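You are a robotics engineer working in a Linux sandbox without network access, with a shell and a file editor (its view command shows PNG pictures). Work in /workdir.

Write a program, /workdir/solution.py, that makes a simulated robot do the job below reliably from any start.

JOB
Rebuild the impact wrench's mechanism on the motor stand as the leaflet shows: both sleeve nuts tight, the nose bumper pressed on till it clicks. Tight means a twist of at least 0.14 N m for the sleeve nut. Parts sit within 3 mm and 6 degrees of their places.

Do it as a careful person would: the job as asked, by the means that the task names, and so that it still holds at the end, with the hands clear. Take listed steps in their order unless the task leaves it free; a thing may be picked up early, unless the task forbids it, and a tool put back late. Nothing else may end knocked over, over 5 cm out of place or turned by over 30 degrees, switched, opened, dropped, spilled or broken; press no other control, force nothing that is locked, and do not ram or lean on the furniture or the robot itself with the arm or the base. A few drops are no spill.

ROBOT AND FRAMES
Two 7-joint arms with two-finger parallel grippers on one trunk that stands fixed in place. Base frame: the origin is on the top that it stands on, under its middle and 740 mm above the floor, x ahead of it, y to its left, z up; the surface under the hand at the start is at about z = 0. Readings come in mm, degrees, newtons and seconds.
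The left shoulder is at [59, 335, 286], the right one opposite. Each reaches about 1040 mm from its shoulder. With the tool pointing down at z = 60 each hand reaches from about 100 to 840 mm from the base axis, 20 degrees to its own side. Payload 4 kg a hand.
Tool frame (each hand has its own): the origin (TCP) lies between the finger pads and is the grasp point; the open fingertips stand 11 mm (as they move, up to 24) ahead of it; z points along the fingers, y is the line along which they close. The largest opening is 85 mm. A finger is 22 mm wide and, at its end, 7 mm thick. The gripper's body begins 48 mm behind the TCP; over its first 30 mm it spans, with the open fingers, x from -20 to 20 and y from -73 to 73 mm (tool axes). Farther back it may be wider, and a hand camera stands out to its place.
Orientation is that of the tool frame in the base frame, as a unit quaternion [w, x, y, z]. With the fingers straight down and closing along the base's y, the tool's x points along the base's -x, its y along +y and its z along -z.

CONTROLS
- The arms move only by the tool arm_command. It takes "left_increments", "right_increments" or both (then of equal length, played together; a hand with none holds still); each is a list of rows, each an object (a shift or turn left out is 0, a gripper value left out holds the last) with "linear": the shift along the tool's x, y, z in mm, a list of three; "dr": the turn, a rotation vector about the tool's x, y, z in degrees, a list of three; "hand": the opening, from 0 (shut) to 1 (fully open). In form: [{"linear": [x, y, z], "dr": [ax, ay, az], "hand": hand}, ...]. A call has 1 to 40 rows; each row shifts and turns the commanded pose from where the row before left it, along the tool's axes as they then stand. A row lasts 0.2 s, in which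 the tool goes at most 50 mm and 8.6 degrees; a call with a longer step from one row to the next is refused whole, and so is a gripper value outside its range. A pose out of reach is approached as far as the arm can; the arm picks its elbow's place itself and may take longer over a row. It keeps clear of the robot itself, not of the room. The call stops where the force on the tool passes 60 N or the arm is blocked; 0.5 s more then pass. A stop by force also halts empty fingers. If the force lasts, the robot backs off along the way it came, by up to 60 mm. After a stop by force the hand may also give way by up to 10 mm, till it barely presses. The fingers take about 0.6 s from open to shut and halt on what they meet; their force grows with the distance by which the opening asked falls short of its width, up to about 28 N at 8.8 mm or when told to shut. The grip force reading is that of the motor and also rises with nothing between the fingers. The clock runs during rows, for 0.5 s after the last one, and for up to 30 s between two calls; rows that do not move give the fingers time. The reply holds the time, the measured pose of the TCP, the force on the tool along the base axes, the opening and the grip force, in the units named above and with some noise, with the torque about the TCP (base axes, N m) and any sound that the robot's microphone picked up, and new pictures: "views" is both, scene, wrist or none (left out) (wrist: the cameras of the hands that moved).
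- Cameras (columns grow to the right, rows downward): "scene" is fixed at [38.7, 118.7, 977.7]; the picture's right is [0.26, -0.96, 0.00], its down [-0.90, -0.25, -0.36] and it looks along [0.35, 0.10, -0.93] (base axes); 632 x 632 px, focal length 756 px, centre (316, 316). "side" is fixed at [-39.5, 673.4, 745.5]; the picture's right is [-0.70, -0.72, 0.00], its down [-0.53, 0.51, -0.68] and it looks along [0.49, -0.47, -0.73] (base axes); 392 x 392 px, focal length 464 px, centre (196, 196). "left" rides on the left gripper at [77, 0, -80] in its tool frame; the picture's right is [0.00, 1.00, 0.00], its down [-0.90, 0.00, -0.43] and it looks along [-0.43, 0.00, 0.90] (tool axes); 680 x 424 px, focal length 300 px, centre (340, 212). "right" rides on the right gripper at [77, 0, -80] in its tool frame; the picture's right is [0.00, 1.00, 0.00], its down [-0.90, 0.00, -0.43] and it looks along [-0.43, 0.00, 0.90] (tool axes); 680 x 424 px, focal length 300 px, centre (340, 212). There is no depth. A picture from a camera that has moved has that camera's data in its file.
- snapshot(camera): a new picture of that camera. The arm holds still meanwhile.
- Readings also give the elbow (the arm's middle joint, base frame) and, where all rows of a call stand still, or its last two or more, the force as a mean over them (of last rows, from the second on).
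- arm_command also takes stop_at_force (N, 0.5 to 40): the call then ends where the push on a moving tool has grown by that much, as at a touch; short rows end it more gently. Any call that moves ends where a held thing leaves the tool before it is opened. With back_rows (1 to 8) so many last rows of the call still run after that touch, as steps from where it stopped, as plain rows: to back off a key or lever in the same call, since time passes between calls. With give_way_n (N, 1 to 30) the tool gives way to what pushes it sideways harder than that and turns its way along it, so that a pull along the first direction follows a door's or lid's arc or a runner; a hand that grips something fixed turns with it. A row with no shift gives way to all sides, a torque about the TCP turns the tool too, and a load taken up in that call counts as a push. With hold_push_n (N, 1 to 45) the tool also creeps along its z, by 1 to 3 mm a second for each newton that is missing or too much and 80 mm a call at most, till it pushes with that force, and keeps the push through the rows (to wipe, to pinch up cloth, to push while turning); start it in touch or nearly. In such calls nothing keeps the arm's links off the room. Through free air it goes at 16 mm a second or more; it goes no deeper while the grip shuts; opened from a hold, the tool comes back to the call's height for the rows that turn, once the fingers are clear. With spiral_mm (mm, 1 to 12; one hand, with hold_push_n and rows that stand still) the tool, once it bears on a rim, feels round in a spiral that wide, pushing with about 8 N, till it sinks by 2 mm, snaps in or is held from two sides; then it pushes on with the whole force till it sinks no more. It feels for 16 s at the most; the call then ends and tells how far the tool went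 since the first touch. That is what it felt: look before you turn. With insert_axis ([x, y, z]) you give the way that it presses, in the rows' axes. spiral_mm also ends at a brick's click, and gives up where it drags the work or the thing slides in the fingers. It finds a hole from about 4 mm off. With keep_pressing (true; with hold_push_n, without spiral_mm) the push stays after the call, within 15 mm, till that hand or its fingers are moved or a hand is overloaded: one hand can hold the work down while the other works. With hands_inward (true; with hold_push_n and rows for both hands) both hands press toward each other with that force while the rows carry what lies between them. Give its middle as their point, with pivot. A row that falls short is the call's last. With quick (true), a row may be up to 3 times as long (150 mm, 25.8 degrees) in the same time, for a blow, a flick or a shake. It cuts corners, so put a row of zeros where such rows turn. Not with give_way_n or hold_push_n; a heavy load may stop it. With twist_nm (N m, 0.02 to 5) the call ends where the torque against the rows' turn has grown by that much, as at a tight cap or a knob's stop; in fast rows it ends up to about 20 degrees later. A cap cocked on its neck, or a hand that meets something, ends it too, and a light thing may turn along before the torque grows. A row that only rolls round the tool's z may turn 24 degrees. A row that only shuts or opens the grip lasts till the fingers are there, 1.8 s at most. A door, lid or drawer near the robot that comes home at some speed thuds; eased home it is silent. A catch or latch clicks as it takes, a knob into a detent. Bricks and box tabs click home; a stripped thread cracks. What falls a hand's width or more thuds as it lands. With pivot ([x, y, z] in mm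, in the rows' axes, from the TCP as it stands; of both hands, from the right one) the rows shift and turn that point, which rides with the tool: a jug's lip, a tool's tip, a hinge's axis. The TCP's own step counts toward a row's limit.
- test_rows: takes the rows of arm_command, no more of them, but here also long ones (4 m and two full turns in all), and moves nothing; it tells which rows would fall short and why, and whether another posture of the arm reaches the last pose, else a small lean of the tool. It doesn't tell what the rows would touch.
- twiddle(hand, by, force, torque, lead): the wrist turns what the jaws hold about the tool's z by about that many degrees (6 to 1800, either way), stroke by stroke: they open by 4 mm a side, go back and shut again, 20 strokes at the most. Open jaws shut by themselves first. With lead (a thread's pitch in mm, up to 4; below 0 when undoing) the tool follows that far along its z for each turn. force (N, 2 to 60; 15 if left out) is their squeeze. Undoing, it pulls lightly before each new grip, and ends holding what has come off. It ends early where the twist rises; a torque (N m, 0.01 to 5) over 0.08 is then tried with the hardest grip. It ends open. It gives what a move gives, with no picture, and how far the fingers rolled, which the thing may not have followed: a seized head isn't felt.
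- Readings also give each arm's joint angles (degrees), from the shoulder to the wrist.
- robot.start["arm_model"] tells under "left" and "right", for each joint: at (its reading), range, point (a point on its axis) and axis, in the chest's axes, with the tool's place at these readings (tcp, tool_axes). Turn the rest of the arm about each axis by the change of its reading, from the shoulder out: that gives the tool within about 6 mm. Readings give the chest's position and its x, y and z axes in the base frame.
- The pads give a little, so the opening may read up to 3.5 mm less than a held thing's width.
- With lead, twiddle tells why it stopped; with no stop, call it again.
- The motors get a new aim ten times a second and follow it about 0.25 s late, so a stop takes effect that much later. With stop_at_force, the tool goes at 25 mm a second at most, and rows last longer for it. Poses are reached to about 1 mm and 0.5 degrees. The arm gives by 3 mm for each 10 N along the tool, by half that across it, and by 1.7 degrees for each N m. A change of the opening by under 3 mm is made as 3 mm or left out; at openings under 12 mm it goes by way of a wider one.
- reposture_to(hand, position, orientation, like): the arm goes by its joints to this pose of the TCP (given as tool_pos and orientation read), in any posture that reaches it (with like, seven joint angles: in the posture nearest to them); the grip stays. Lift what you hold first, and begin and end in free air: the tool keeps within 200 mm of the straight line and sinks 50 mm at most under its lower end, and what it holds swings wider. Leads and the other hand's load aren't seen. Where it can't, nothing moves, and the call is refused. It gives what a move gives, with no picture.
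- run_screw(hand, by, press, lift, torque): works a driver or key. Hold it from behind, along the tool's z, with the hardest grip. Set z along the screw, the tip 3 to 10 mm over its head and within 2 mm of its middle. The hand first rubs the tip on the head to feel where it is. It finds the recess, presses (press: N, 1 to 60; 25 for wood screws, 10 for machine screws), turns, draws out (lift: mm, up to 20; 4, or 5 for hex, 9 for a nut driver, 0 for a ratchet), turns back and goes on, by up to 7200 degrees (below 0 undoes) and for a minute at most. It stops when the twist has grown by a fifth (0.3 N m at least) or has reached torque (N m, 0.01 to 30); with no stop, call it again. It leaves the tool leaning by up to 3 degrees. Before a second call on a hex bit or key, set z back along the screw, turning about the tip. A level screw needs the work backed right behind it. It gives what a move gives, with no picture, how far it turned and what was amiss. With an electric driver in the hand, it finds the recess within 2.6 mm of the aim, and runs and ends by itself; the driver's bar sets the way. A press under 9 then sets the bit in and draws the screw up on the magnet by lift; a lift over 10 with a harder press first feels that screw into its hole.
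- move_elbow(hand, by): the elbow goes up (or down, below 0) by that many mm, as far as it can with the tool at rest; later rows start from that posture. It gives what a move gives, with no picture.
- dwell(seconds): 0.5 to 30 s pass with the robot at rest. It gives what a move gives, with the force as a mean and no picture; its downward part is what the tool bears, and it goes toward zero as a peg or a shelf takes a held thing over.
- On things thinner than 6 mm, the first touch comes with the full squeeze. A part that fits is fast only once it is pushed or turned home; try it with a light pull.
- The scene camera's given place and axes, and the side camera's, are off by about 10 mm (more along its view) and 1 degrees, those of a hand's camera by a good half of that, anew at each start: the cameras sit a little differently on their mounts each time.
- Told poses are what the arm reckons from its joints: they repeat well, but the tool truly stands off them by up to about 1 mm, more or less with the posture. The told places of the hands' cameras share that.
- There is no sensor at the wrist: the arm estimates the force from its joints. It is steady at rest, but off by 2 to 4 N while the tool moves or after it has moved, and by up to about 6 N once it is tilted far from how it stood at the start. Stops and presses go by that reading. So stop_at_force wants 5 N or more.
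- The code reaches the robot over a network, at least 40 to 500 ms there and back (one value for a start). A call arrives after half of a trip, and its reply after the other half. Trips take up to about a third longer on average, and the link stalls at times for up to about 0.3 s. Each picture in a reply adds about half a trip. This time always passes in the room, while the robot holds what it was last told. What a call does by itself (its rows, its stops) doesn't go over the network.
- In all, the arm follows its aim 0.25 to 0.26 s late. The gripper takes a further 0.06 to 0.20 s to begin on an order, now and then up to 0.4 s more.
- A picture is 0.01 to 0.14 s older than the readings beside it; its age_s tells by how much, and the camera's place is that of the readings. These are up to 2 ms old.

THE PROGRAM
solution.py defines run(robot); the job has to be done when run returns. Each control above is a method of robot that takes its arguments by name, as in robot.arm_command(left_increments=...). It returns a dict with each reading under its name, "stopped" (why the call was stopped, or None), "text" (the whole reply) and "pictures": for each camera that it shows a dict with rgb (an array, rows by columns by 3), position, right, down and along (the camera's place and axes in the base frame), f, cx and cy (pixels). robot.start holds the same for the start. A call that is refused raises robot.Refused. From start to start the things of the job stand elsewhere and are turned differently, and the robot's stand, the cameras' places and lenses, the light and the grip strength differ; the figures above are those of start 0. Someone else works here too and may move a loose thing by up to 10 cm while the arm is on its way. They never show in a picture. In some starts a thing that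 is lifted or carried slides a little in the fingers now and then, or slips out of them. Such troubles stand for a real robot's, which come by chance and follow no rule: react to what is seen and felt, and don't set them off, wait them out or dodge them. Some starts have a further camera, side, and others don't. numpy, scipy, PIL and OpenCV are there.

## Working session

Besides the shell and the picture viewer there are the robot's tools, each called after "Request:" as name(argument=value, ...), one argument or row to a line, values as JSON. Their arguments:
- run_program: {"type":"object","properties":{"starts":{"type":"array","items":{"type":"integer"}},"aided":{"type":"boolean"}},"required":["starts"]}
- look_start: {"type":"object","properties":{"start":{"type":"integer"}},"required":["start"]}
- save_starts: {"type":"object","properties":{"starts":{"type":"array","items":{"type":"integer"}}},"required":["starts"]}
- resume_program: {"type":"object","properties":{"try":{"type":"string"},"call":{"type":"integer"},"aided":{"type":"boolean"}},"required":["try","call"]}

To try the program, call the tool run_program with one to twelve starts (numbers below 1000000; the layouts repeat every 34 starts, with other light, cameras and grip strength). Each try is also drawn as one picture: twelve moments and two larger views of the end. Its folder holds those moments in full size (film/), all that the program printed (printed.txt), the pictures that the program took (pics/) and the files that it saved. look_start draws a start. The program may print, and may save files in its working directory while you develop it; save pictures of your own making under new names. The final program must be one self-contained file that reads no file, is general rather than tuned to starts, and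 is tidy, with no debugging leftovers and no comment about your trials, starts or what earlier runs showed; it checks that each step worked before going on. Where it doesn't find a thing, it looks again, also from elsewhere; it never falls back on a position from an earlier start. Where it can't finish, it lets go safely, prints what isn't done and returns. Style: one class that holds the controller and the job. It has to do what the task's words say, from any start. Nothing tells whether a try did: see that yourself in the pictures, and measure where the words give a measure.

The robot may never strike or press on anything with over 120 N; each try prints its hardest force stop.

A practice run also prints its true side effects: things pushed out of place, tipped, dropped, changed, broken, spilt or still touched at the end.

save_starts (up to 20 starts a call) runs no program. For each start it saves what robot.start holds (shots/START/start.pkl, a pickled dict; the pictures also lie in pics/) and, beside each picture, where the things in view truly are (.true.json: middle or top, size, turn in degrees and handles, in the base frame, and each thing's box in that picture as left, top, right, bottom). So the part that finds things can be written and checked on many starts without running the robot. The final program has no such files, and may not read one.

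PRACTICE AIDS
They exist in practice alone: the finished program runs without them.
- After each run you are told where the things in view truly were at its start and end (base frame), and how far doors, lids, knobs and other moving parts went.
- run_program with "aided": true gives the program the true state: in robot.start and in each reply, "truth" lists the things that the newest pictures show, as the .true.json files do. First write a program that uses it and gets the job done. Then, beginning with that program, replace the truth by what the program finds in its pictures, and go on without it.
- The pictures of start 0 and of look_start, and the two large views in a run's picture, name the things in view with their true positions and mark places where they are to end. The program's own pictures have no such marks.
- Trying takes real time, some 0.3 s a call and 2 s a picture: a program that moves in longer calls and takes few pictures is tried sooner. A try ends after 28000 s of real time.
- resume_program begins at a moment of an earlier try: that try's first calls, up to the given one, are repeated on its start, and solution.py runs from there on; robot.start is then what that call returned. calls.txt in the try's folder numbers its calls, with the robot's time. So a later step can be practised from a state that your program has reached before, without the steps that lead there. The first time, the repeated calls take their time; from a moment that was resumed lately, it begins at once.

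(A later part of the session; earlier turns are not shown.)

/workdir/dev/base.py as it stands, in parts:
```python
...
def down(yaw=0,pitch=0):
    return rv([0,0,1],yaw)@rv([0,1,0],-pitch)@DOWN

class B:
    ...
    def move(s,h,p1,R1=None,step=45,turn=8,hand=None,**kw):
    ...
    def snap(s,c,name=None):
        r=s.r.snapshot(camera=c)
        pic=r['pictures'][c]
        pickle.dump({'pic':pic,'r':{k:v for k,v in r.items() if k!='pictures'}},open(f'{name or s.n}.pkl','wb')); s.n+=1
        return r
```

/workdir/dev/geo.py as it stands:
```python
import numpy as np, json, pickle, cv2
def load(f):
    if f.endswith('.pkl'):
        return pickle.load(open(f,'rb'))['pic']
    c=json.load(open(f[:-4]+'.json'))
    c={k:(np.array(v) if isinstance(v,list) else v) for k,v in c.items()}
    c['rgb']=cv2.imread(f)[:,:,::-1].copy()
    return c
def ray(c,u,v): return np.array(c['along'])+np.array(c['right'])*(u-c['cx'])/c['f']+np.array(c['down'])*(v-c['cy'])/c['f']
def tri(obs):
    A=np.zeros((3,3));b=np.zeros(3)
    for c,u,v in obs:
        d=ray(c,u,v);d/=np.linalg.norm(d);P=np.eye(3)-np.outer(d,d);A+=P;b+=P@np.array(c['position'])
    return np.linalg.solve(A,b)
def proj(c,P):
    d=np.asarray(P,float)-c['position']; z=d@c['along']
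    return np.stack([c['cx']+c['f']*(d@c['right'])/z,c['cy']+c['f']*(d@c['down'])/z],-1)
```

View /workdir/pics/m.png

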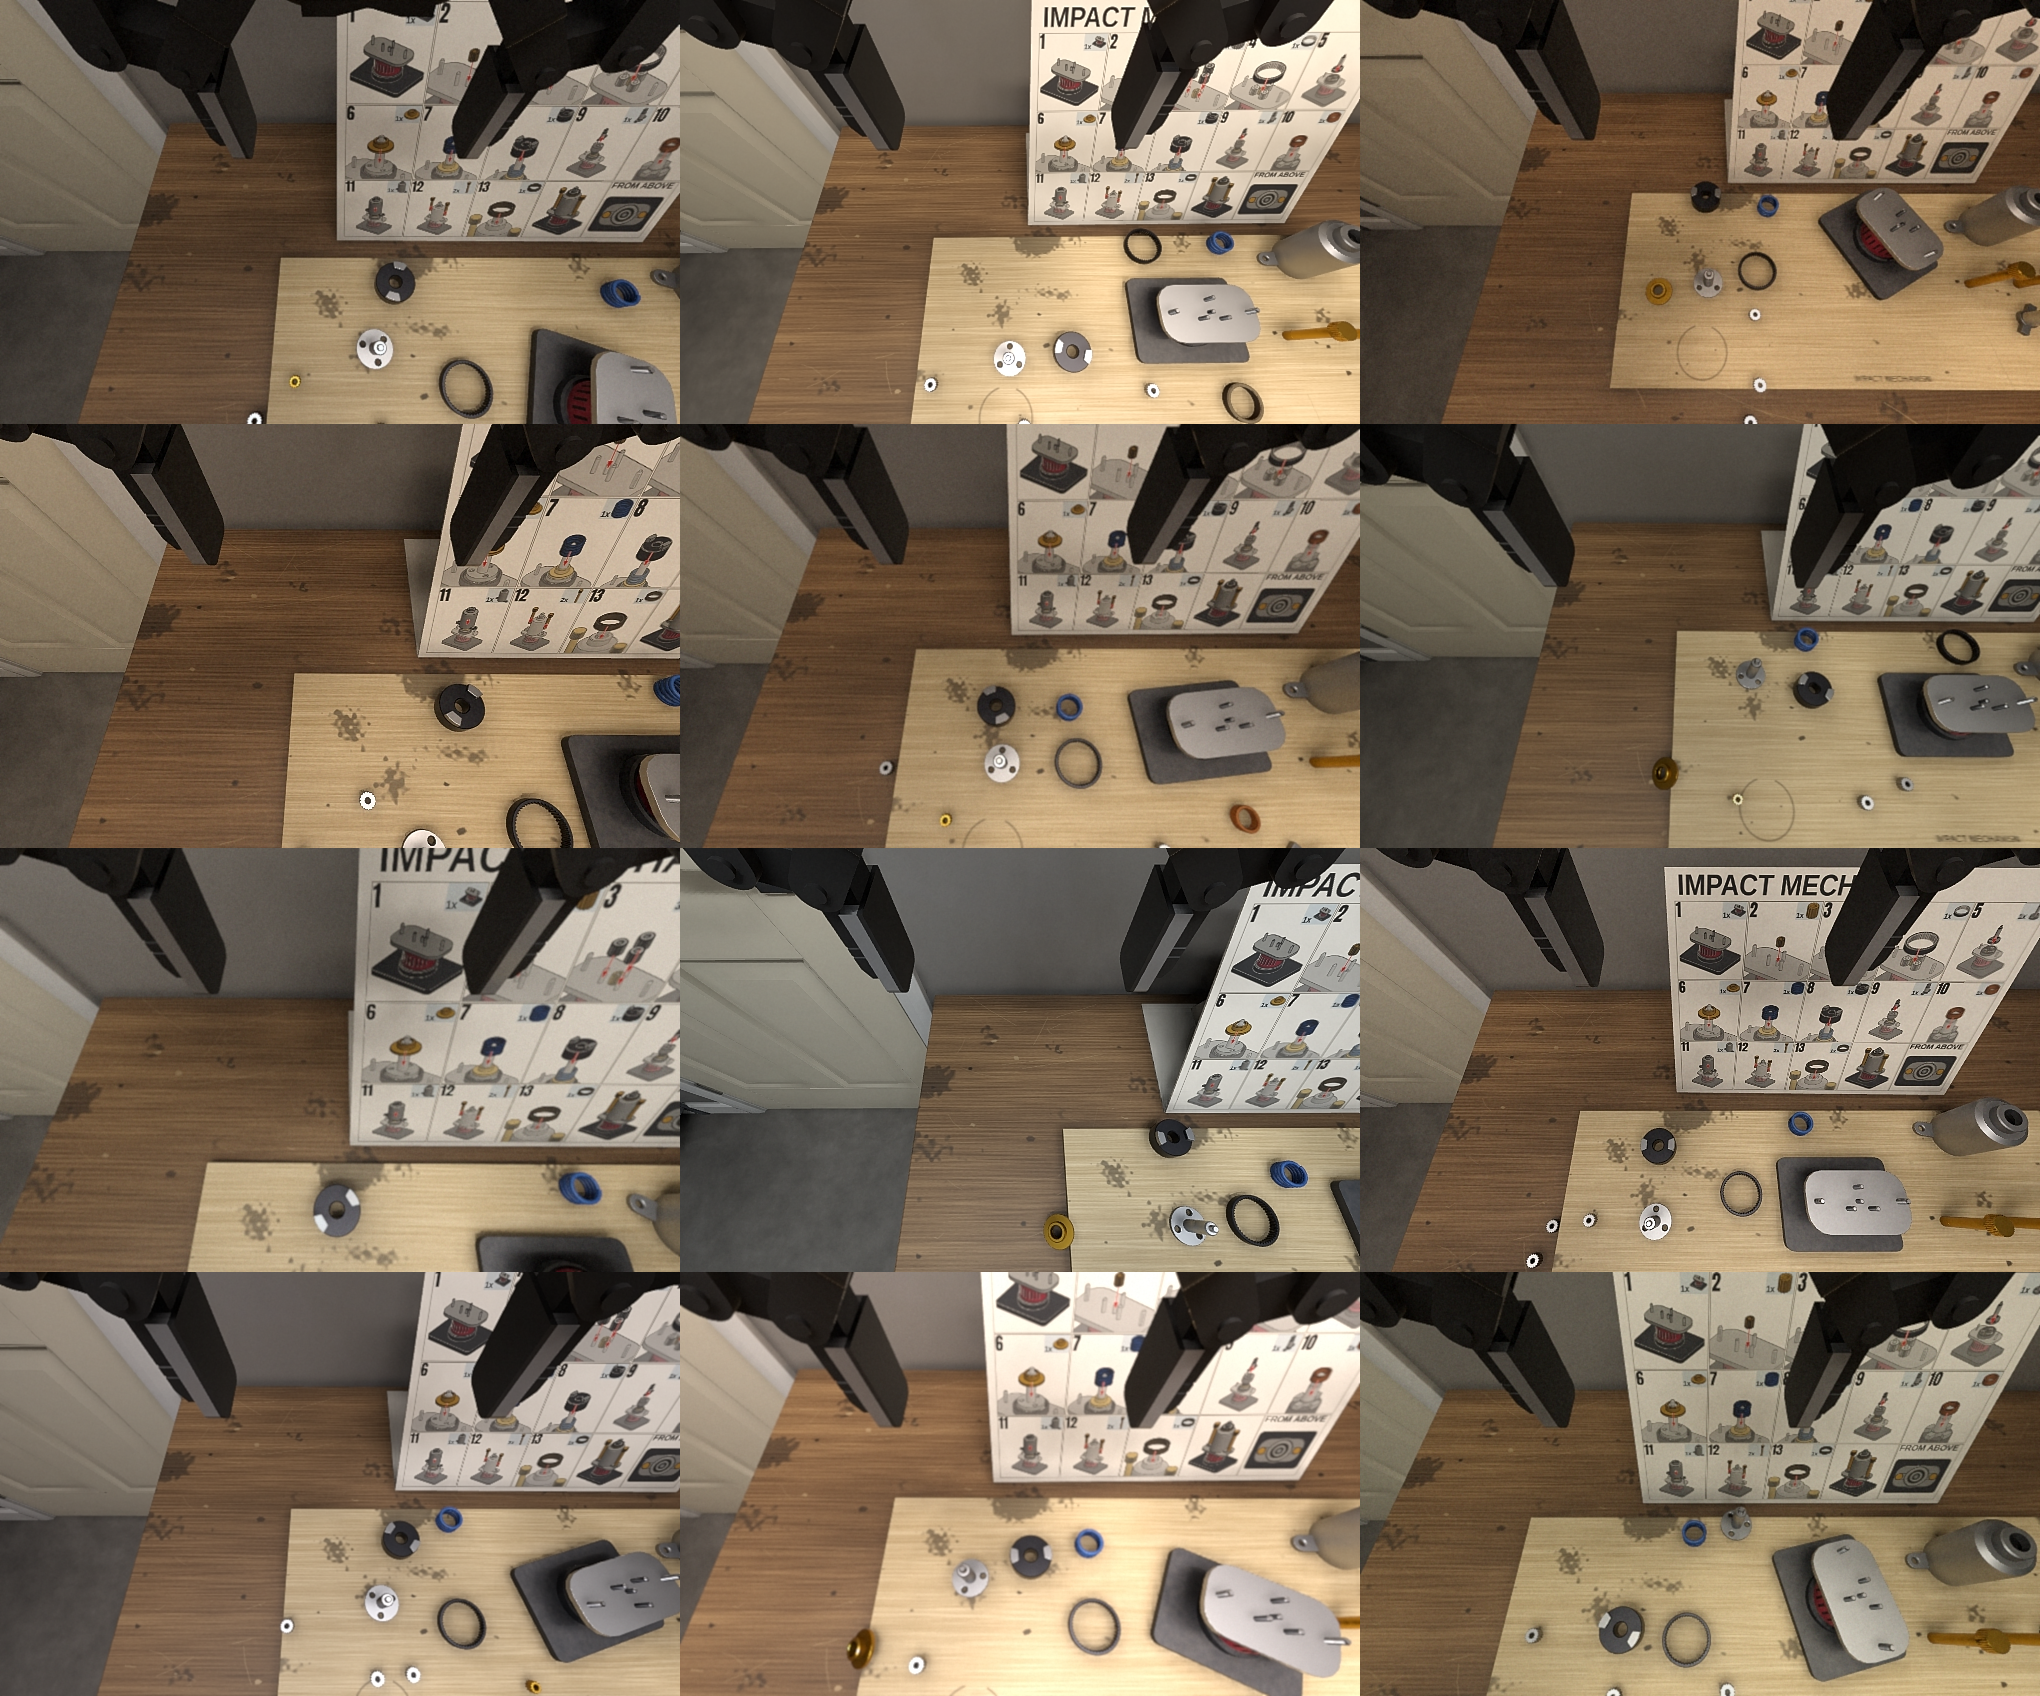

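```bash
cd /workdir; grep -A16 -- '--- 9 ' all.txt; cat > dev/e2.py <<'EOF'
CAM=np.array([77,0,-80.]); ALONG=np.array([-0.4305,0,0.9026])
def aim(target,dist,R,off=(0,0)):
    return np.array(target,float)-R@(CAM+ALONG*dist)
def run(robot):
    b=B(robot)
    T=robot.start['truth']
    print(type(T))
    print(str(T)[:600])
    b.move('right',[250,-450,330],down(-30))
    k=0
    for yaw,pitch,d in ((0,0,330),(0,-25,300),(45,-10,260),(90,0,300),(135,-10,250),(180,0,300),(90,20,280),(90,-25,240),(0,10,250)):
        R=down(yaw,pitch)
        b.move('left',aim([360,130,12],d+40,R),R); b.snap('left',f'calL{k}'); k+=1
    for name,p in (('stand',[381,-36,90]),):
        for yaw,pitch,d in ((0,0,150),(0,-25,140),(45,0,150),(90,0,150),(90,-25,140),(90,30,160),(45,30,160)):
            R=down(yaw,pitch)
            b.move('left',aim(p,d,R),R); b.snap('left',f'stand{k}'); k+=1
    b.move('left',[350,100,300],down(0))
    for s,y in ((215,150),(215,70),(215,-10),(215,-90),(133,150),(133,70),(133,-10),(133,-90),(133,-170),(60,70),(60,-10)):
        R=down(0,25)
        b.move('left',aim([528+0.497*s,y,5+0.868*s],150 if s>100 else 190,R),R); b.snap('left',f'leaf{k}'); k+=1
    b.move('left',[350,100,300],down(0))
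    b.move('left',[300,450,330],down(30))
    k=0
    for yaw,pitch,d in ((0,0,330),(0,-25,300),(-45,-10,260),(-90,0,300),(-135,-10,250),(-180,0,300),(-90,20,280),(-90,-25,240),(0,10,250)):
        R=down(yaw,pitch)
        b.move('right',aim([340,-220,12],d+40,R),R); b.snap('right',f'calR{k}'); k+=1
EOF
cat dev/base.py dev/e2.py > solution.py; python3 - <<'EOF'
import sys; sys.path.insert(0,'/workdir/dev')
from geo import *
c=load('/workdir/shots/9/pics/000_left.png');d=load('/workdir/shots/9/pics/000_right.png')
for u,v in ((680-418,656-424),):
    r=ray(c,u,v); print(c['position']+r*(5-c['position'][2])/r[2])
EOF
```

```text
--- 9 16 ['scene', 'right', 'left', 'side'] [469.8, 271.3, 275.6] [361.0, -107.7, 379.0] [0.1, -0.1, 285.8] [120.2 761.  410.9] 768.0 300.4
    motor stand [381.0, -36.0, 57.0] [144.0, 110.0, 89.0] -90.0 0 [12.0, 101.0] 
    sun gear [213.0, 126.0, 6.0] [11.0, 11.0, 12.0] 112.0 0 [0.0, 12.0] 
    planet gear [375.0, 243.0, 18.0] [15.0, 16.0, 12.0] 112.0 0 [12.0, 24.0] 
    planet gear [327.0, 304.0, 18.0] [15.0, 16.0, 12.0] 127.0 0 [12.0, 24.0] 
    planet gear [255.0, 236.0, 18.0] [15.0, 16.0, 12.0] -123.0 0 [12.0, 24.0] 
    ring gear [350.0, 83.0, 18.0] [54.0, 54.0, 12.0] 96.0 0 [12.0, 24.0] 
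    cam shaft [330.0, 192.0, 43.0] [42.0, 42.0, 62.0] -122.0 0 [12.0, 74.0] 
    spring seat [161.0, 152.0, 7.0] [37.0, 37.0, 13.0] 85.0 0 [0.0, 13.0] 
    hammer spring [484.0, -105.0, 23.0] [31.0, 31.0, 22.0] 36.0 0 [12.0, 34.0] 
    impact hammer [464.0, 141.0, 26.0] [46.0, 46.0, 29.0] -42.0 0 [12.0, 41.0] 
    square drive anvil [355.0, -366.0, 37.0] [22.0, 46.0, 49.0] 24.0 0 [12.0, 61.0] 
    bronze bushing [303.0, -389.0, 18.0] [26.0, 26.0, 11.0] 66.0 0 [12.0, 23.0] 
    hammer case [446.0, -226.0, 60.0] [112.0, 61.0, 96.0] -90.0 0 [12.0, 108.0] 
    sleeve nut [358.0, -176.0, 55.0] [21.0, 21.0, 86.0] -90.0 0 [12.0, 98.0] 
    sleeve nut [358.0, -246.0, 55.0] [21.0, 21.0, 86.0] -90.0 0 [12.0, 98.0] 
    nose bumper [123.0, -108.0, 7.0] [42.0, 42.0, 13.0] 117.0 0 [0.0, 13.0] 
[588.97788707 167.79461681   5.        ]
```

```bash
cd /workdir; python3 - <<'EOF'
import sys; sys.path.insert(0,'/workdir/dev')
from geo import *
def at(c,u,v,z):
    r=ray(c,u,v); return (c['position']+r*(z-c['position'][2])/r[2]).round()
c=load('/workdir/shots/9/pics/000_left.png');print(c['position'],c['along'])
print(at(c,680-295,424-(674-424),12), at(c,680-418,424-(656-424),5))
for s,k,b,l in ((1,0,(281,258),(337,239)),(2,1,(935,238),(1029,224)),(5,2,(1632,193),(1728,182)),(13,4,(917,649),(1011,634)),(21,6,(208,1163),(349,1144)),(27,8,(1581,1111),(1676,1092)),(33,11,(1532,1518),(1641,1502))):
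    c=load(f'/workdir/shots/{s}/pics/000_left.png')
    f=lambda p,z: at(c,680-(p[0]-680*(k%3)),424-(p[1]-424*(k//3)),z)
    print(s,f(b,12),f(l,5))
EOF
```

```text
[392.9 271.9 355.4] [ 4.295e-01 -1.000e-04 -9.030e-01]
[506. 326.  12.] [532. 174.   5.]
1 [459. 415.  12.] [487. 344.   5.]
2 [505. 325.  12.] [532. 178.   5.]
5 [515. 419.  12.] [540. 256.   5.]
13 [512. 326.  12.] [539. 193.   5.]
21 [503. 226.  12.] [526.  62.   5.]
27 [509. 217.  12.] [542.  73.   5.]
33 [504. 330.  12.] [530. 186.   5.]
```

```bash
cd /workdir; sed -i 's/for s,y in .*/for s,y in ((215,129),(215,49),(215,-30),(215,-110),(215,-190),(133,90),(133,-30),(133,-110),(133,-190),(60,90),(60,10)):/; s/528+0.497/530+0.497/' dev/e2.py; cat dev/base.py dev/e2.py > solution.py
```

```text
(no output)
```

Request:
run_program(
  starts=[9],
  aided=true,
)

```text
start 9: the program ran to its end; ended at 89 s after 76 calls; force stops 0; side effects: none; picture: runs/005_start9/film.png
truly, at the start (base frame, mm): motor stand middle [381.0, -36.0, 57.0], turned -90.0 degrees; sun gear middle [213.0, 126.0, 6.0], turned 112.0 degrees; planet gear middle [375.0, 243.0, 18.0], turned 112.0 degrees; planet gear middle [327.0, 304.0, 18.0], turned 127.0 degrees; planet gear middle [255.0, 236.0, 18.0], turned -123.0 degrees; ring gear middle [350.0, 83.0, 18.0], turned 96.0 degrees; cam shaft middle [330.0, 192.0, 43.0], turned -122.0 degrees; spring seat middle [161.0, 152.0, 7.0], turned 85.0 degrees; hammer spring middle [484.0, -105.0, 23.0], turned 36.0 degrees; impact hammer middle [464.0, 141.0, 26.0], turned -42.0 degrees; square drive anvil middle [355.0, -366.0, 37.0], turned 24.0 degrees; bronze bushing middle [303.0, -389.0, 18.0], turned 66.0 degrees; hammer case middle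 [446.0, -226.0, 60.0], turned -90.0 degrees; sleeve nut middle [358.0, -176.0, 55.0], turned -90.0 degrees; sleeve nut middle [358.0, -246.0, 55.0], turned -90.0 degrees; nose bumper middle [123.0, -108.0, 7.0], turned 117.0 degrees
truly, at the end (base frame, mm): motor stand middle [381.0, -36.0, 57.0], turned -90.0 degrees; sun gear middle [213.0, 126.0, 6.0], turned 112.0 degrees; planet gear middle [375.0, 243.0, 18.0], turned 112.0 degrees; planet gear middle [327.0, 304.0, 18.0], turned 127.0 degrees; planet gear middle [255.0, 236.0, 18.0], turned -123.0 degrees; ring gear middle [350.0, 83.0, 18.0], turned 96.0 degrees; cam shaft middle [330.0, 192.0, 43.0], turned -122.0 degrees; spring seat middle [161.0, 152.0, 7.0], turned 85.0 degrees; hammer spring middle [484.0, -105.0, 23.0], turned 36.0 degrees; impact hammer middle [464.0, 141.0, 26.0], turned -42.0 degrees; square drive anvil middle [355.0, -366.0, 37.0], turned 24.0 degrees; bronze bushing middle [303.0, -389.0, 18.0], turned 66.0 degrees; hammer case middle [446.0, -226.0, 60.0], turned -90.0 degrees; sleeve nut middle [358.0, -176.0, 55.0], turned -90.0 degrees; sleeve nut middle [358.0, -246.0, 55.0], turned -90.0 degrees; nose bumper middle [123.0, -108.0, 7.0], turned 117.0 degrees
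.04 -0.02] None t 54.2 j [15.8, 48.5, -50.7, 81.0, 65.2, 62.5, 98.0] F [-0.6, -0.3, -0.4] w 85.1
move left [ 584.  -110.   175.9] err [-0.25 -0.9  -0.4 ] [ 0.12 -0.18  0.5 ] None t 55.5 j [27.0, 55.1, -49.8, 66.0, 66.1, 70.0, 98.6] F [-1.1, -1.7, -0.6] w 85.1
move left [ 584.  -190.   175.9] err [-0.95  0.5  -0.3 ] [ 0.05  0.04 -0.22] None t 56.9 j [38.1, 62.0, -47.7, 46.8, 65.2, 76.1, 105.0] F [-0.8, -1.2, -0.7] w 85.1
move left [516.8  90.  138. ] err [ 1.29 -1.3  -2.08] [-0.17 -0.07 -0.27] None t 60.0 j [2.3, 39.6, -51.1, 109.6, 73.1, 48.0, 84.3] F [-1.5, -0.6, 0.9] w 85.1
move left [516.8  10.  138. ] err [0.69 1.2  1.62] [0.06 0.04 0.25] None t 62.0 j [13.6, 43.8, -49.8, 99.4, 70.0, 55.1, 83.5] F [-1.2, -1.6, -0.2] w 85.1
move left [350. 100. 300.] err [-0.8  0.4 -0.6] [-0.23  0.   -0.23] None t 64.9 j [-15.6, 27.5, -79.6, 96.2, 27.4, 79.5, 112.2] F [-0.1, -2.5, 0.3] w 85.1
move left [300. 450. 330.] err [-1.6 -0.2  0.4] [ 0.09 -0.33  0.16] None t 67.4 j [-94.8, 41.0, -118.9, 106.3, 35.4, 95.0, 122.1] F [1.1, -1.5, 0.3] w 85.1
move right [ 257.7 -220.   266. ] err [-0.62  0.1  -0.26] [-0.46  0.34  0.  ] None t 69.3 j [13.8, -8.0, -13.1, 121.6, -1.7, 66.6, 153.9] F [1.6, -1.2, -0.2] w 85.1
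move right [ 373.  -220.   246.9] err [ 0.19 -1.3   0.16] [ 0.37 -0.04 -0.43] None t 71.0 j [8.3, 24.9, -7.2, 91.8, -3.9, 87.4, 165.3] F [-0.1, -0.5, -0.4] w 85.1
move right [ 327.1 -207.1  208.9] err [ 0.29 -0.39  0.26] [ 0.02 -0.2   0.25] None t 73.2 j [13.1, 8.8, -2.4, 117.9, -9.8, 58.5, 125.2] F [0.3, -0.6, -0.2] w 85.1
move right [ 340.  -150.6  238.9] err [0.3  0.73 0.42] [-0.32  0.16 -0.16] None t 75.4 j [39.8, 8.0, 8.2, 111.2, -1.1, 61.0, 58.6] F [0.7, -0.4, 0.4] w 85.1
move right [ 351.  -209.   199.3] err [ 0.2 -0.1 -0.5] [ 0.28 -0.2   0.1 ] None t 77.5 j [32.3, 3.0, 15.4, 127.2, -8.7, 41.1, 34.4] F [0.3, -0.1, 0.2] w 85.1
move right [ 409.4 -220.   238.9] err [0.23 0.6  0.12] [ 0.11 -0.23 -0.23] None t 79.6 j [34.3, 12.2, 20.6, 106.6, -4.9, 61.9, -12.0] F [0.2, -0.9, -0.6] w 85.1
move right [340.  -91.5 187.5] err [-1.3  -0.32 -0.36] [-0.28  0.46  0.25] None t 82.9 j [50.8, 26.8, 0.0, 99.0, 13.2, 70.8, 33.4] F [0.6, -0.8, -0.2] w 85.1
move right [ 340.  -253.5  186.9] err [ 0.2  -0.96 -0.65] [ 0.32 -0.39  0.25] None t 85.6 j [-26.1, 11.1, -16.5, 127.4, -29.0, 50.0, 120.5] F [2.2, -0.6, 0.2] w 85.1
move right [ 261.3 -220.   182.7] err [0.48 0.1  0.82] [-0.24  0.02  0.09] None t 88.9 j [-4.3, -6.4, -36.2, 138.4, 2.8, 38.4, 145.9] F [0.4, -0.3, -0.5] w 85.1
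```

```bash
cd /workdir; cat runs/005*/printed.txt | cut -c1-700; ls runs/005*
```

```text
<class 'list'>
[{'name': 'motor stand', 'centre': [381.0, -36.0, 57.0], 'size': [144.0, 110.0, 89.0], 'yaw': -90.0, 'tilt': 0, 'foot_top_z': [12.0, 101.0]}, {'name': 'sun gear', 'centre': [213.0, 126.0, 6.0], 'size': [11.0, 11.0, 12.0], 'yaw': 112.0, 'tilt': 0, 'foot_top_z': [0.0, 12.0]}, {'name': 'planet gear', 'centre': [375.0, 243.0, 18.0], 'size': [15.0, 16.0, 12.0], 'yaw': 112.0, 'tilt': 0, 'foot_top_z': [12.0, 24.0]}, {'name': 'planet gear', 'centre': [327.0, 304.0, 18.0], 'size': [15.0, 16.0, 12.0], 'yaw': 127.0, 'tilt': 0, 'foot_top_z': [12.0, 24.0]}, {'name': 'planet gear', 'centre': [255.0, 236.0, 
move right [ 250. -450.  330.] err [-1.  -0.4 -0.4] [ 0.39  0.13 -0.02] None t 2.5 j [-7.4, -12.9, 19.7, 112.8, 4.1, 79.7, 175.9] F [1.1, 0.4, -0.2] w 85.1
move left [277.7 130.  266. ] err [ 0.18 -0.5   0.14] [ 0.23 -0.11 -0.11] None t 4.5 j [-11.9, 5.1, -57.6, 111.9, 4.9, 65.6, 132.4] F [0.4, -0.2, -0.6] w 85.1
move left [393.  130.  246.9] err [-0.01  0.7  -0.54] [-0.34  0.18  0.07] None t 6.3 j [-4.2, 39.6, -49.1, 80.7, 11.8, 90.9, 135.6] F [0.4, -0.4, 0.1] w 85.1
move left [347.1 117.1 208.9] err [-0.01 -0.21  0.26] [-0.1  -0.23  0.12] None t 8.5 j [-3.8, 20.0, -41.4, 108.5, 3.8, 57.7, 96.7] F [-0.3, -2.4, 0.9] w 85.1
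move left [360.   60.6 238.9] err [-0.2  -0.63 -0.08] [ 0.16 -0.    0.16] None t 10.6 j [20.5, 19.6, -28.7, 98.7, 10.4, 64.6, 37.5] F [-0.3, -1.1, -1.0] w 85.1
move left [371.  119.  199.3] err [0.5 0.2 0.1] [ 0.06  0.28 -0.22] None t 12.8 j [15.6, 11.8, -19.2, 117.1, 2.9, 42.1, 9.1] F [-0.9, -2.1, 0.4] w 85.1
move left [429.4 130.  238.9] err [-0.47  0.3   0.42] [-0.11 -0.23  0.  ] None t 14.9 j [22.1, 19.1, -8.3, 96.6, 3.0, 64.3, -31.2] F [1.0, -0.3, 0.1] w 85.1
move left [360.    1.5 187.5] err [-0.1  -0.58 -0.36] [-0.05  0.23  0.12] None t 18.4 j [40.4, 39.4, -26.0, 80.4, 24.8, 83.2, 18.9] F [-0.3, 0.1, -1.7] w 85.1
move left [360.  163.5 186.9] err [0.8  0.76 0.55] [ 0.19 -0.19 -0.12] None t 20.8 j [-33.6, 18.6, -49.4, 123.7, -16.3, 38.9, 88.9] F [-1.4, -1.5, 0.1] w 85.1
move left [281.3 130.  182.7] err [-0.02 -0.5  -0.08] [ 0.14  0.13 -0.33] None t 24.2 j [-2.9, 11.3, -59.5, 127.6, 26.3, 44.0, 106.0] F [-0.2, -0.6, -0.7] w 85.1
move left [393.4 -36.  145.4] err [1.57 0.5  0.41] [0.   0.11 0.34] None t 26.2 j [19.7, 43.8, -48.2, 89.0, 35.1, 63.4, 103.5] F [0.4, -0.4, 0.0] w 85.1
move left [415.8 -36.  124.9] err [-0.26  0.    0.15] [-0.27 -0.18 -0.17] None t 28.0 j [15.7, 61.3, -51.8, 64.9, 23.8, 85.0, 120.8] F [-0.5, -0.5, 0.1] w 85.1
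move left [389.8 -27.2 145.4] err [-0.49  0.31  0.01] [0.21 0.09 0.28] None t 30.4 j [25.3, 38.6, -35.9, 91.2, 25.4, 58.8, 66.0] F [0.6, -1.1, -0.4] w 85.1
move left [381.  -23.6 145.4] err [-0.1  -0.22  0.21] [-0.16  0.    0.  ] None t 32.5 j [31.9, 34.8, -24.4, 93.6, 16.6, 55.1, 28.0] F [0.2, -1.0, -0.6] w 85.1
move left [381.   -1.2 124.9] err [0.6  0.14 0.45] [ 0.01 -0.37 -0.17] None t 34.3 j [2.7, 34.3, -41.4, 115.5, 5.6, 22.0, 49.7] F [-1.1, -2.1, -0.7] w 85.1
move left [381.  -61.2 149.8] err [ 0.4   0.08 -0.45] [-0.34  0.29  0.16] None t 36.6 j [53.5, 54.9, -13.7, 57.1, 23.5, 96.7, 22.6] F [-0.4, 1.8, -0.1] w 85.1
move left [363.2 -53.8 149.8] err [-1.2   0.2  -0.25] [ 0.68  0.08 -0.28] None t 38.7 j [56.9, 43.4, -20.5, 84.2, 41.4, 76.4, 43.3] F [-1.1, 0.8, 1.2] w 85.1
move left [350. 100. 300.] err [-0.9  0.6 -0.6] [-0.69 -0.23 -0.11] None t 41.1 j [-16.0, 26.0, -78.1, 96.6, 25.8, 78.2, 114.0] F [-0.9, -1.6, -0.3] w 85.1
move left [624.7 129.  247.1] err [ 0.49  1.1  -0.07] [0.29 0.76 0.3 ] None t 43.2 j [-8.4, 40.4, -59.2, 85.2, 57.8, 62.0, 117.0] F [-2.2, -1.0, -0.5] w 85.1
move left [624.7  49.  247.1] err [ 0.49  0.2  -0.87] [ 0.22 -0.41  0.05] None t 44.5 j [4.4, 43.3, -55.3, 78.2, 59.8, 65.5, 111.7] F [-1.1, -1.2, -0.3] w 85.1
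move left [624.7 -30.  247.1] err [-0.41  0.4   0.93] [ 0.02 -0.18 -0.11] None t 45.8 j [15.7, 48.3, -53.6, 66.8, 61.2, 71.6, 110.4] F [-1.4, -0.2, 0.0] w 85.1
move left [ 624.7 -110.   247.1] err [0.39 0.8  0.03] [0.11 0.04 0.02] None t 47.2 j [28.2, 54.6, -50.2, 50.2, 61.7, 78.0, 112.8] F [-1.6, -1.1, -0.7] w 85.1
move left [ 624.7 -190.   247.1] err [-0.41 -0.1   0.33] [0.   0.04 0.  ] None t 48.6 j [42.9, 64.2, -46.4, 22.7, 62.6, 86.3, 121.7] F [-1.2, -0.7, 0.0] w 85.1
move left [584.   90.  175.9] err [ 0.45 -2.4  -1.  ] [-0.09  0.04 -0.14] None t 51.9 j [-1.1, 42.4, -54.1, 96.1, 66.4, 54.0, 100.0] F [-0.5, -1.4, -0.4] w 85.1
move left [584.  -30.  175.9] err [0.65 2.2  0.9 ] [-0.11  0.04 -0.02] None t 54.2 j [15.8, 48.5, -50.7, 81.0, 65.2, 62.5, 98.0] F [-0.6, -0.3, -0.4] w 85.1
move left [ 584.  -110.   175.9] err [-0.25 -0.9  -0.4 ] [ 0.12 -0.18  0.5 ] None t 55.5 j [27.0, 55.1, -49.8, 66.0, 66.1, 70.0, 98.6] F [-1.1, -1.7, -0.6] w 85.1
move left [ 584.  -190.   175.9] err [-0.95  0.5  -0.3 ] [ 0.05  0.04 -0.22] None t 56.9 j [38.1, 62.0, -47.7, 46.8, 65.2, 76.1, 105.0] F [-0.8, -1.2, -0.7] w 85.1
move left [516.8  90.  138. ] err [ 1.29 -1.3  -2.08] [-0.17 -0.07 -0.27] None t 60.0 j [2.3, 39.6, -51.1, 109.6, 73.1, 48.0, 84.3] F [-1.5, -0.6, 0.9] w 85.1
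move left [516.8  10.  138. ] err [0.69 1.2  1.62] [0.06 0.04 0.25] None t 62.0 j [13.6, 43.8, -49.8, 99.4, 70.0, 55.1, 83.5] F [-1.2, -1.6, -0.2] w 85.1
move left [350. 100. 300.] err [-0.8  0.4 -0.6] [-0.23  0.   -0.23] None t 64.9 j [-15.6, 27.5, -79.6, 96.2, 27.4, 79.5, 112.2] F [-0.1, -2.5, 0.3] w 85.1
move left [300. 450. 330.] err [-1.6 -0.2  0.4] [ 0.09 -0.33  0.16] None t 67.4 j [-94.8, 41.0, -118.9, 106.3, 35.4, 95.0, 122.1] F [1.1, -1.5, 0.3] w 85.1
move right [ 257.7 -220.   266. ] err [-0.62  0.1  -0.26] [-0.46  0.34  0.  ] None t 69.3 j [13.8, -8.0, -13.1, 121.6, -1.7, 66.6, 153.9] F [1.6, -1.2, -0.2] w 85.1
move right [ 373.  -220.   246.9] err [ 0.19 -1.3   0.16] [ 0.37 -0.04 -0.43] None t 71.0 j [8.3, 24.9, -7.2, 91.8, -3.9, 87.4, 165.3] F [-0.1, -0.5, -0.4] w 85.1
move right [ 327.1 -207.1  208.9] err [ 0.29 -0.39  0.26] [ 0.02 -0.2   0.25] None t 73.2 j [13.1, 8.8, -2.4, 117.9, -9.8, 58.5, 125.2] F [0.3, -0.6, -0.2] w 85.1
move right [ 340.  -150.6  238.9] err [0.3  0.73 0.42] [-0.32  0.16 -0.16] None t 75.4 j [39.8, 8.0, 8.2, 111.2, -1.1, 61.0, 58.6] F [0.7, -0.4, 0.4] w 85.1
move right [ 351.  -209.   199.3] err [ 0.2 -0.1 -0.5] [ 0.28 -0.2   0.1 ] None t 77.5 j [32.3, 3.0, 15.4, 127.2, -8.7, 41.1, 34.4] F [0.3, -0.1, 0.2] w 85.1
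move right [ 409.4 -220.   238.9] err [0.23 0.6  0.12] [ 0.11 -0.23 -0.23] None t 79.6 j [34.3, 12.2, 20.6, 106.6, -4.9, 61.9, -12.0] F [0.2, -0.9, -0.6] w 85.1
move right [340.  -91.5 187.5] err [-1.3  -0.32 -0.36] [-0.28  0.46  0.25] None t 82.9 j [50.8, 26.8, 0.0, 99.0, 13.2, 70.8, 33.4] F [0.6, -0.8, -0.2] w 85.1
move right [ 340.  -253.5  186.9] err [ 0.2  -0.96 -0.65] [ 0.32 -0.39  0.25] None t 85.6 j [-26.1, 11.1, -16.5, 127.4, -29.0, 50.0, 120.5] F [2.2, -0.6, 0.2] w 85.1
move right [ 261.3 -220.   182.7] err [0.48 0.1  0.82] [-0.24  0.02  0.09] None t 88.9 j [-4.3, -6.4, -36.2, 138.4, 2.8, 38.4, 145.9] F [0.4, -0.3, -0.5] w 85.1
calL0.pkl
calL1.pkl
calL2.pkl
calL3.pkl
calL4.pkl
calL5.pkl
calL6.pkl
calL7.pkl
calL8.pkl
calR0.pkl
calR1.pkl
calR2.pkl
calR3.pkl
calR4.pkl
calR5.pkl
calR6.pkl
calR7.pkl
calR8.pkl
calls.txt
film
film.png
leaf16.pkl
leaf17.pkl
leaf18.pkl
leaf19.pkl
leaf20.pkl
leaf21.pkl
leaf22.pkl
leaf23.pkl
leaf24.pkl
leaf25.pkl
leaf26.pkl
pics
printed.txt
solution.py
stand10.pkl
stand11.pkl
stand12.pkl
stand13.pkl
stand14.pkl
stand15.pkl
stand9.pkl
```

```bash
cd /workdir; cat > dev/pm.py <<'EOF'
import sys,pickle,argparse,numpy as np,cv2
sys.path.insert(0,'/workdir/dev')
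from geo import load
a=argparse.ArgumentParser();a.add_argument('files',nargs='+');a.add_argument('-o',default='/workdir/pics/m.png');a.add_argument('-c',type=int,default=2);a.add_argument('-s',type=float,default=1);a.add_argument('-r',action='store_true');a.add_argument('-g',type=float,default=1);a.add_argument('--crop',type=int,nargs=4)
a=a.parse_args()
ims=[]
for f in a.files:
    im=load(f)['rgb']
    if a.crop: im=im[a.crop[1]:a.crop[3],a.crop[0]:a.crop[2]]
    if a.r: im=im[::-1,::-1]
    im=(255*(im/255.)**a.g).astype(np.uint8)
    ims.append(cv2.resize(np.ascontiguousarray(im),None,fx=a.s,fy=a.s,interpolation=cv2.INTER_CUBIC))
h=max(i.shape[0] for i in ims);w=max(i.shape[1] for i in ims)
W=np.zeros((h*((len(ims)+a.c-1)//a.c),w*a.c,3),np.uint8)
for k,i in enumerate(ims): W[(k//a.c)*h:(k//a.c)*h+i.shape[0],(k%a.c)*w:(k%a.c)*w+i.shape[1]]=i
cv2.imwrite(a.o,W[:,:,::-1])
EOF
cd runs/005*; python3 ../../dev/pm.py leaf{17,18,19,20,21,22,23,24,26}.pkl -r -c 3 -s 2.2 --crop 215 100 465 320
```

```text
(no output)
```

View /workdir/pics/m.png

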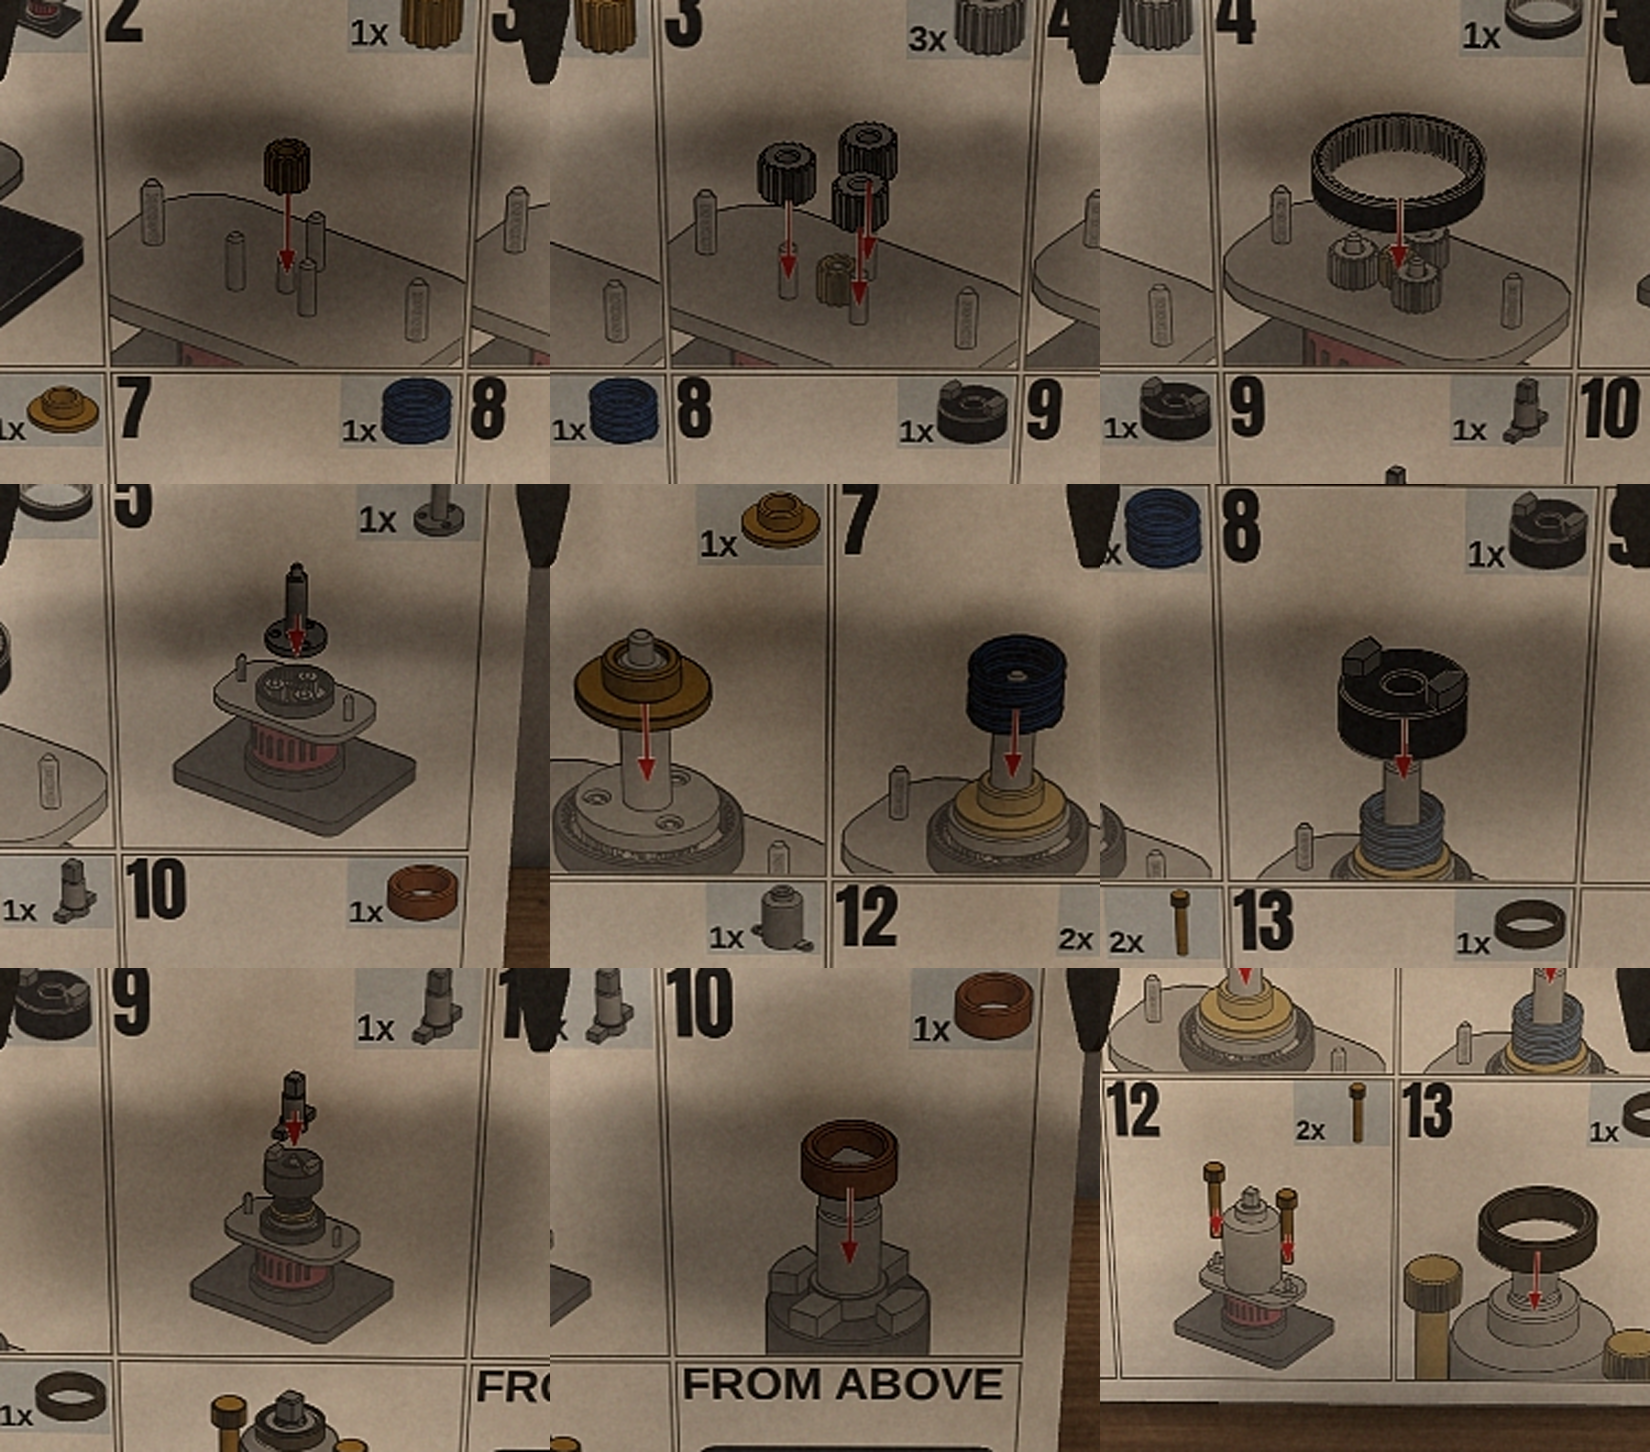

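```bash
cd /workdir/runs/005*; python3 ../../dev/pm.py stand{9,10,12,13,14,15}.pkl -r -c 2 -s 1.45
```

```text
(no output)
```

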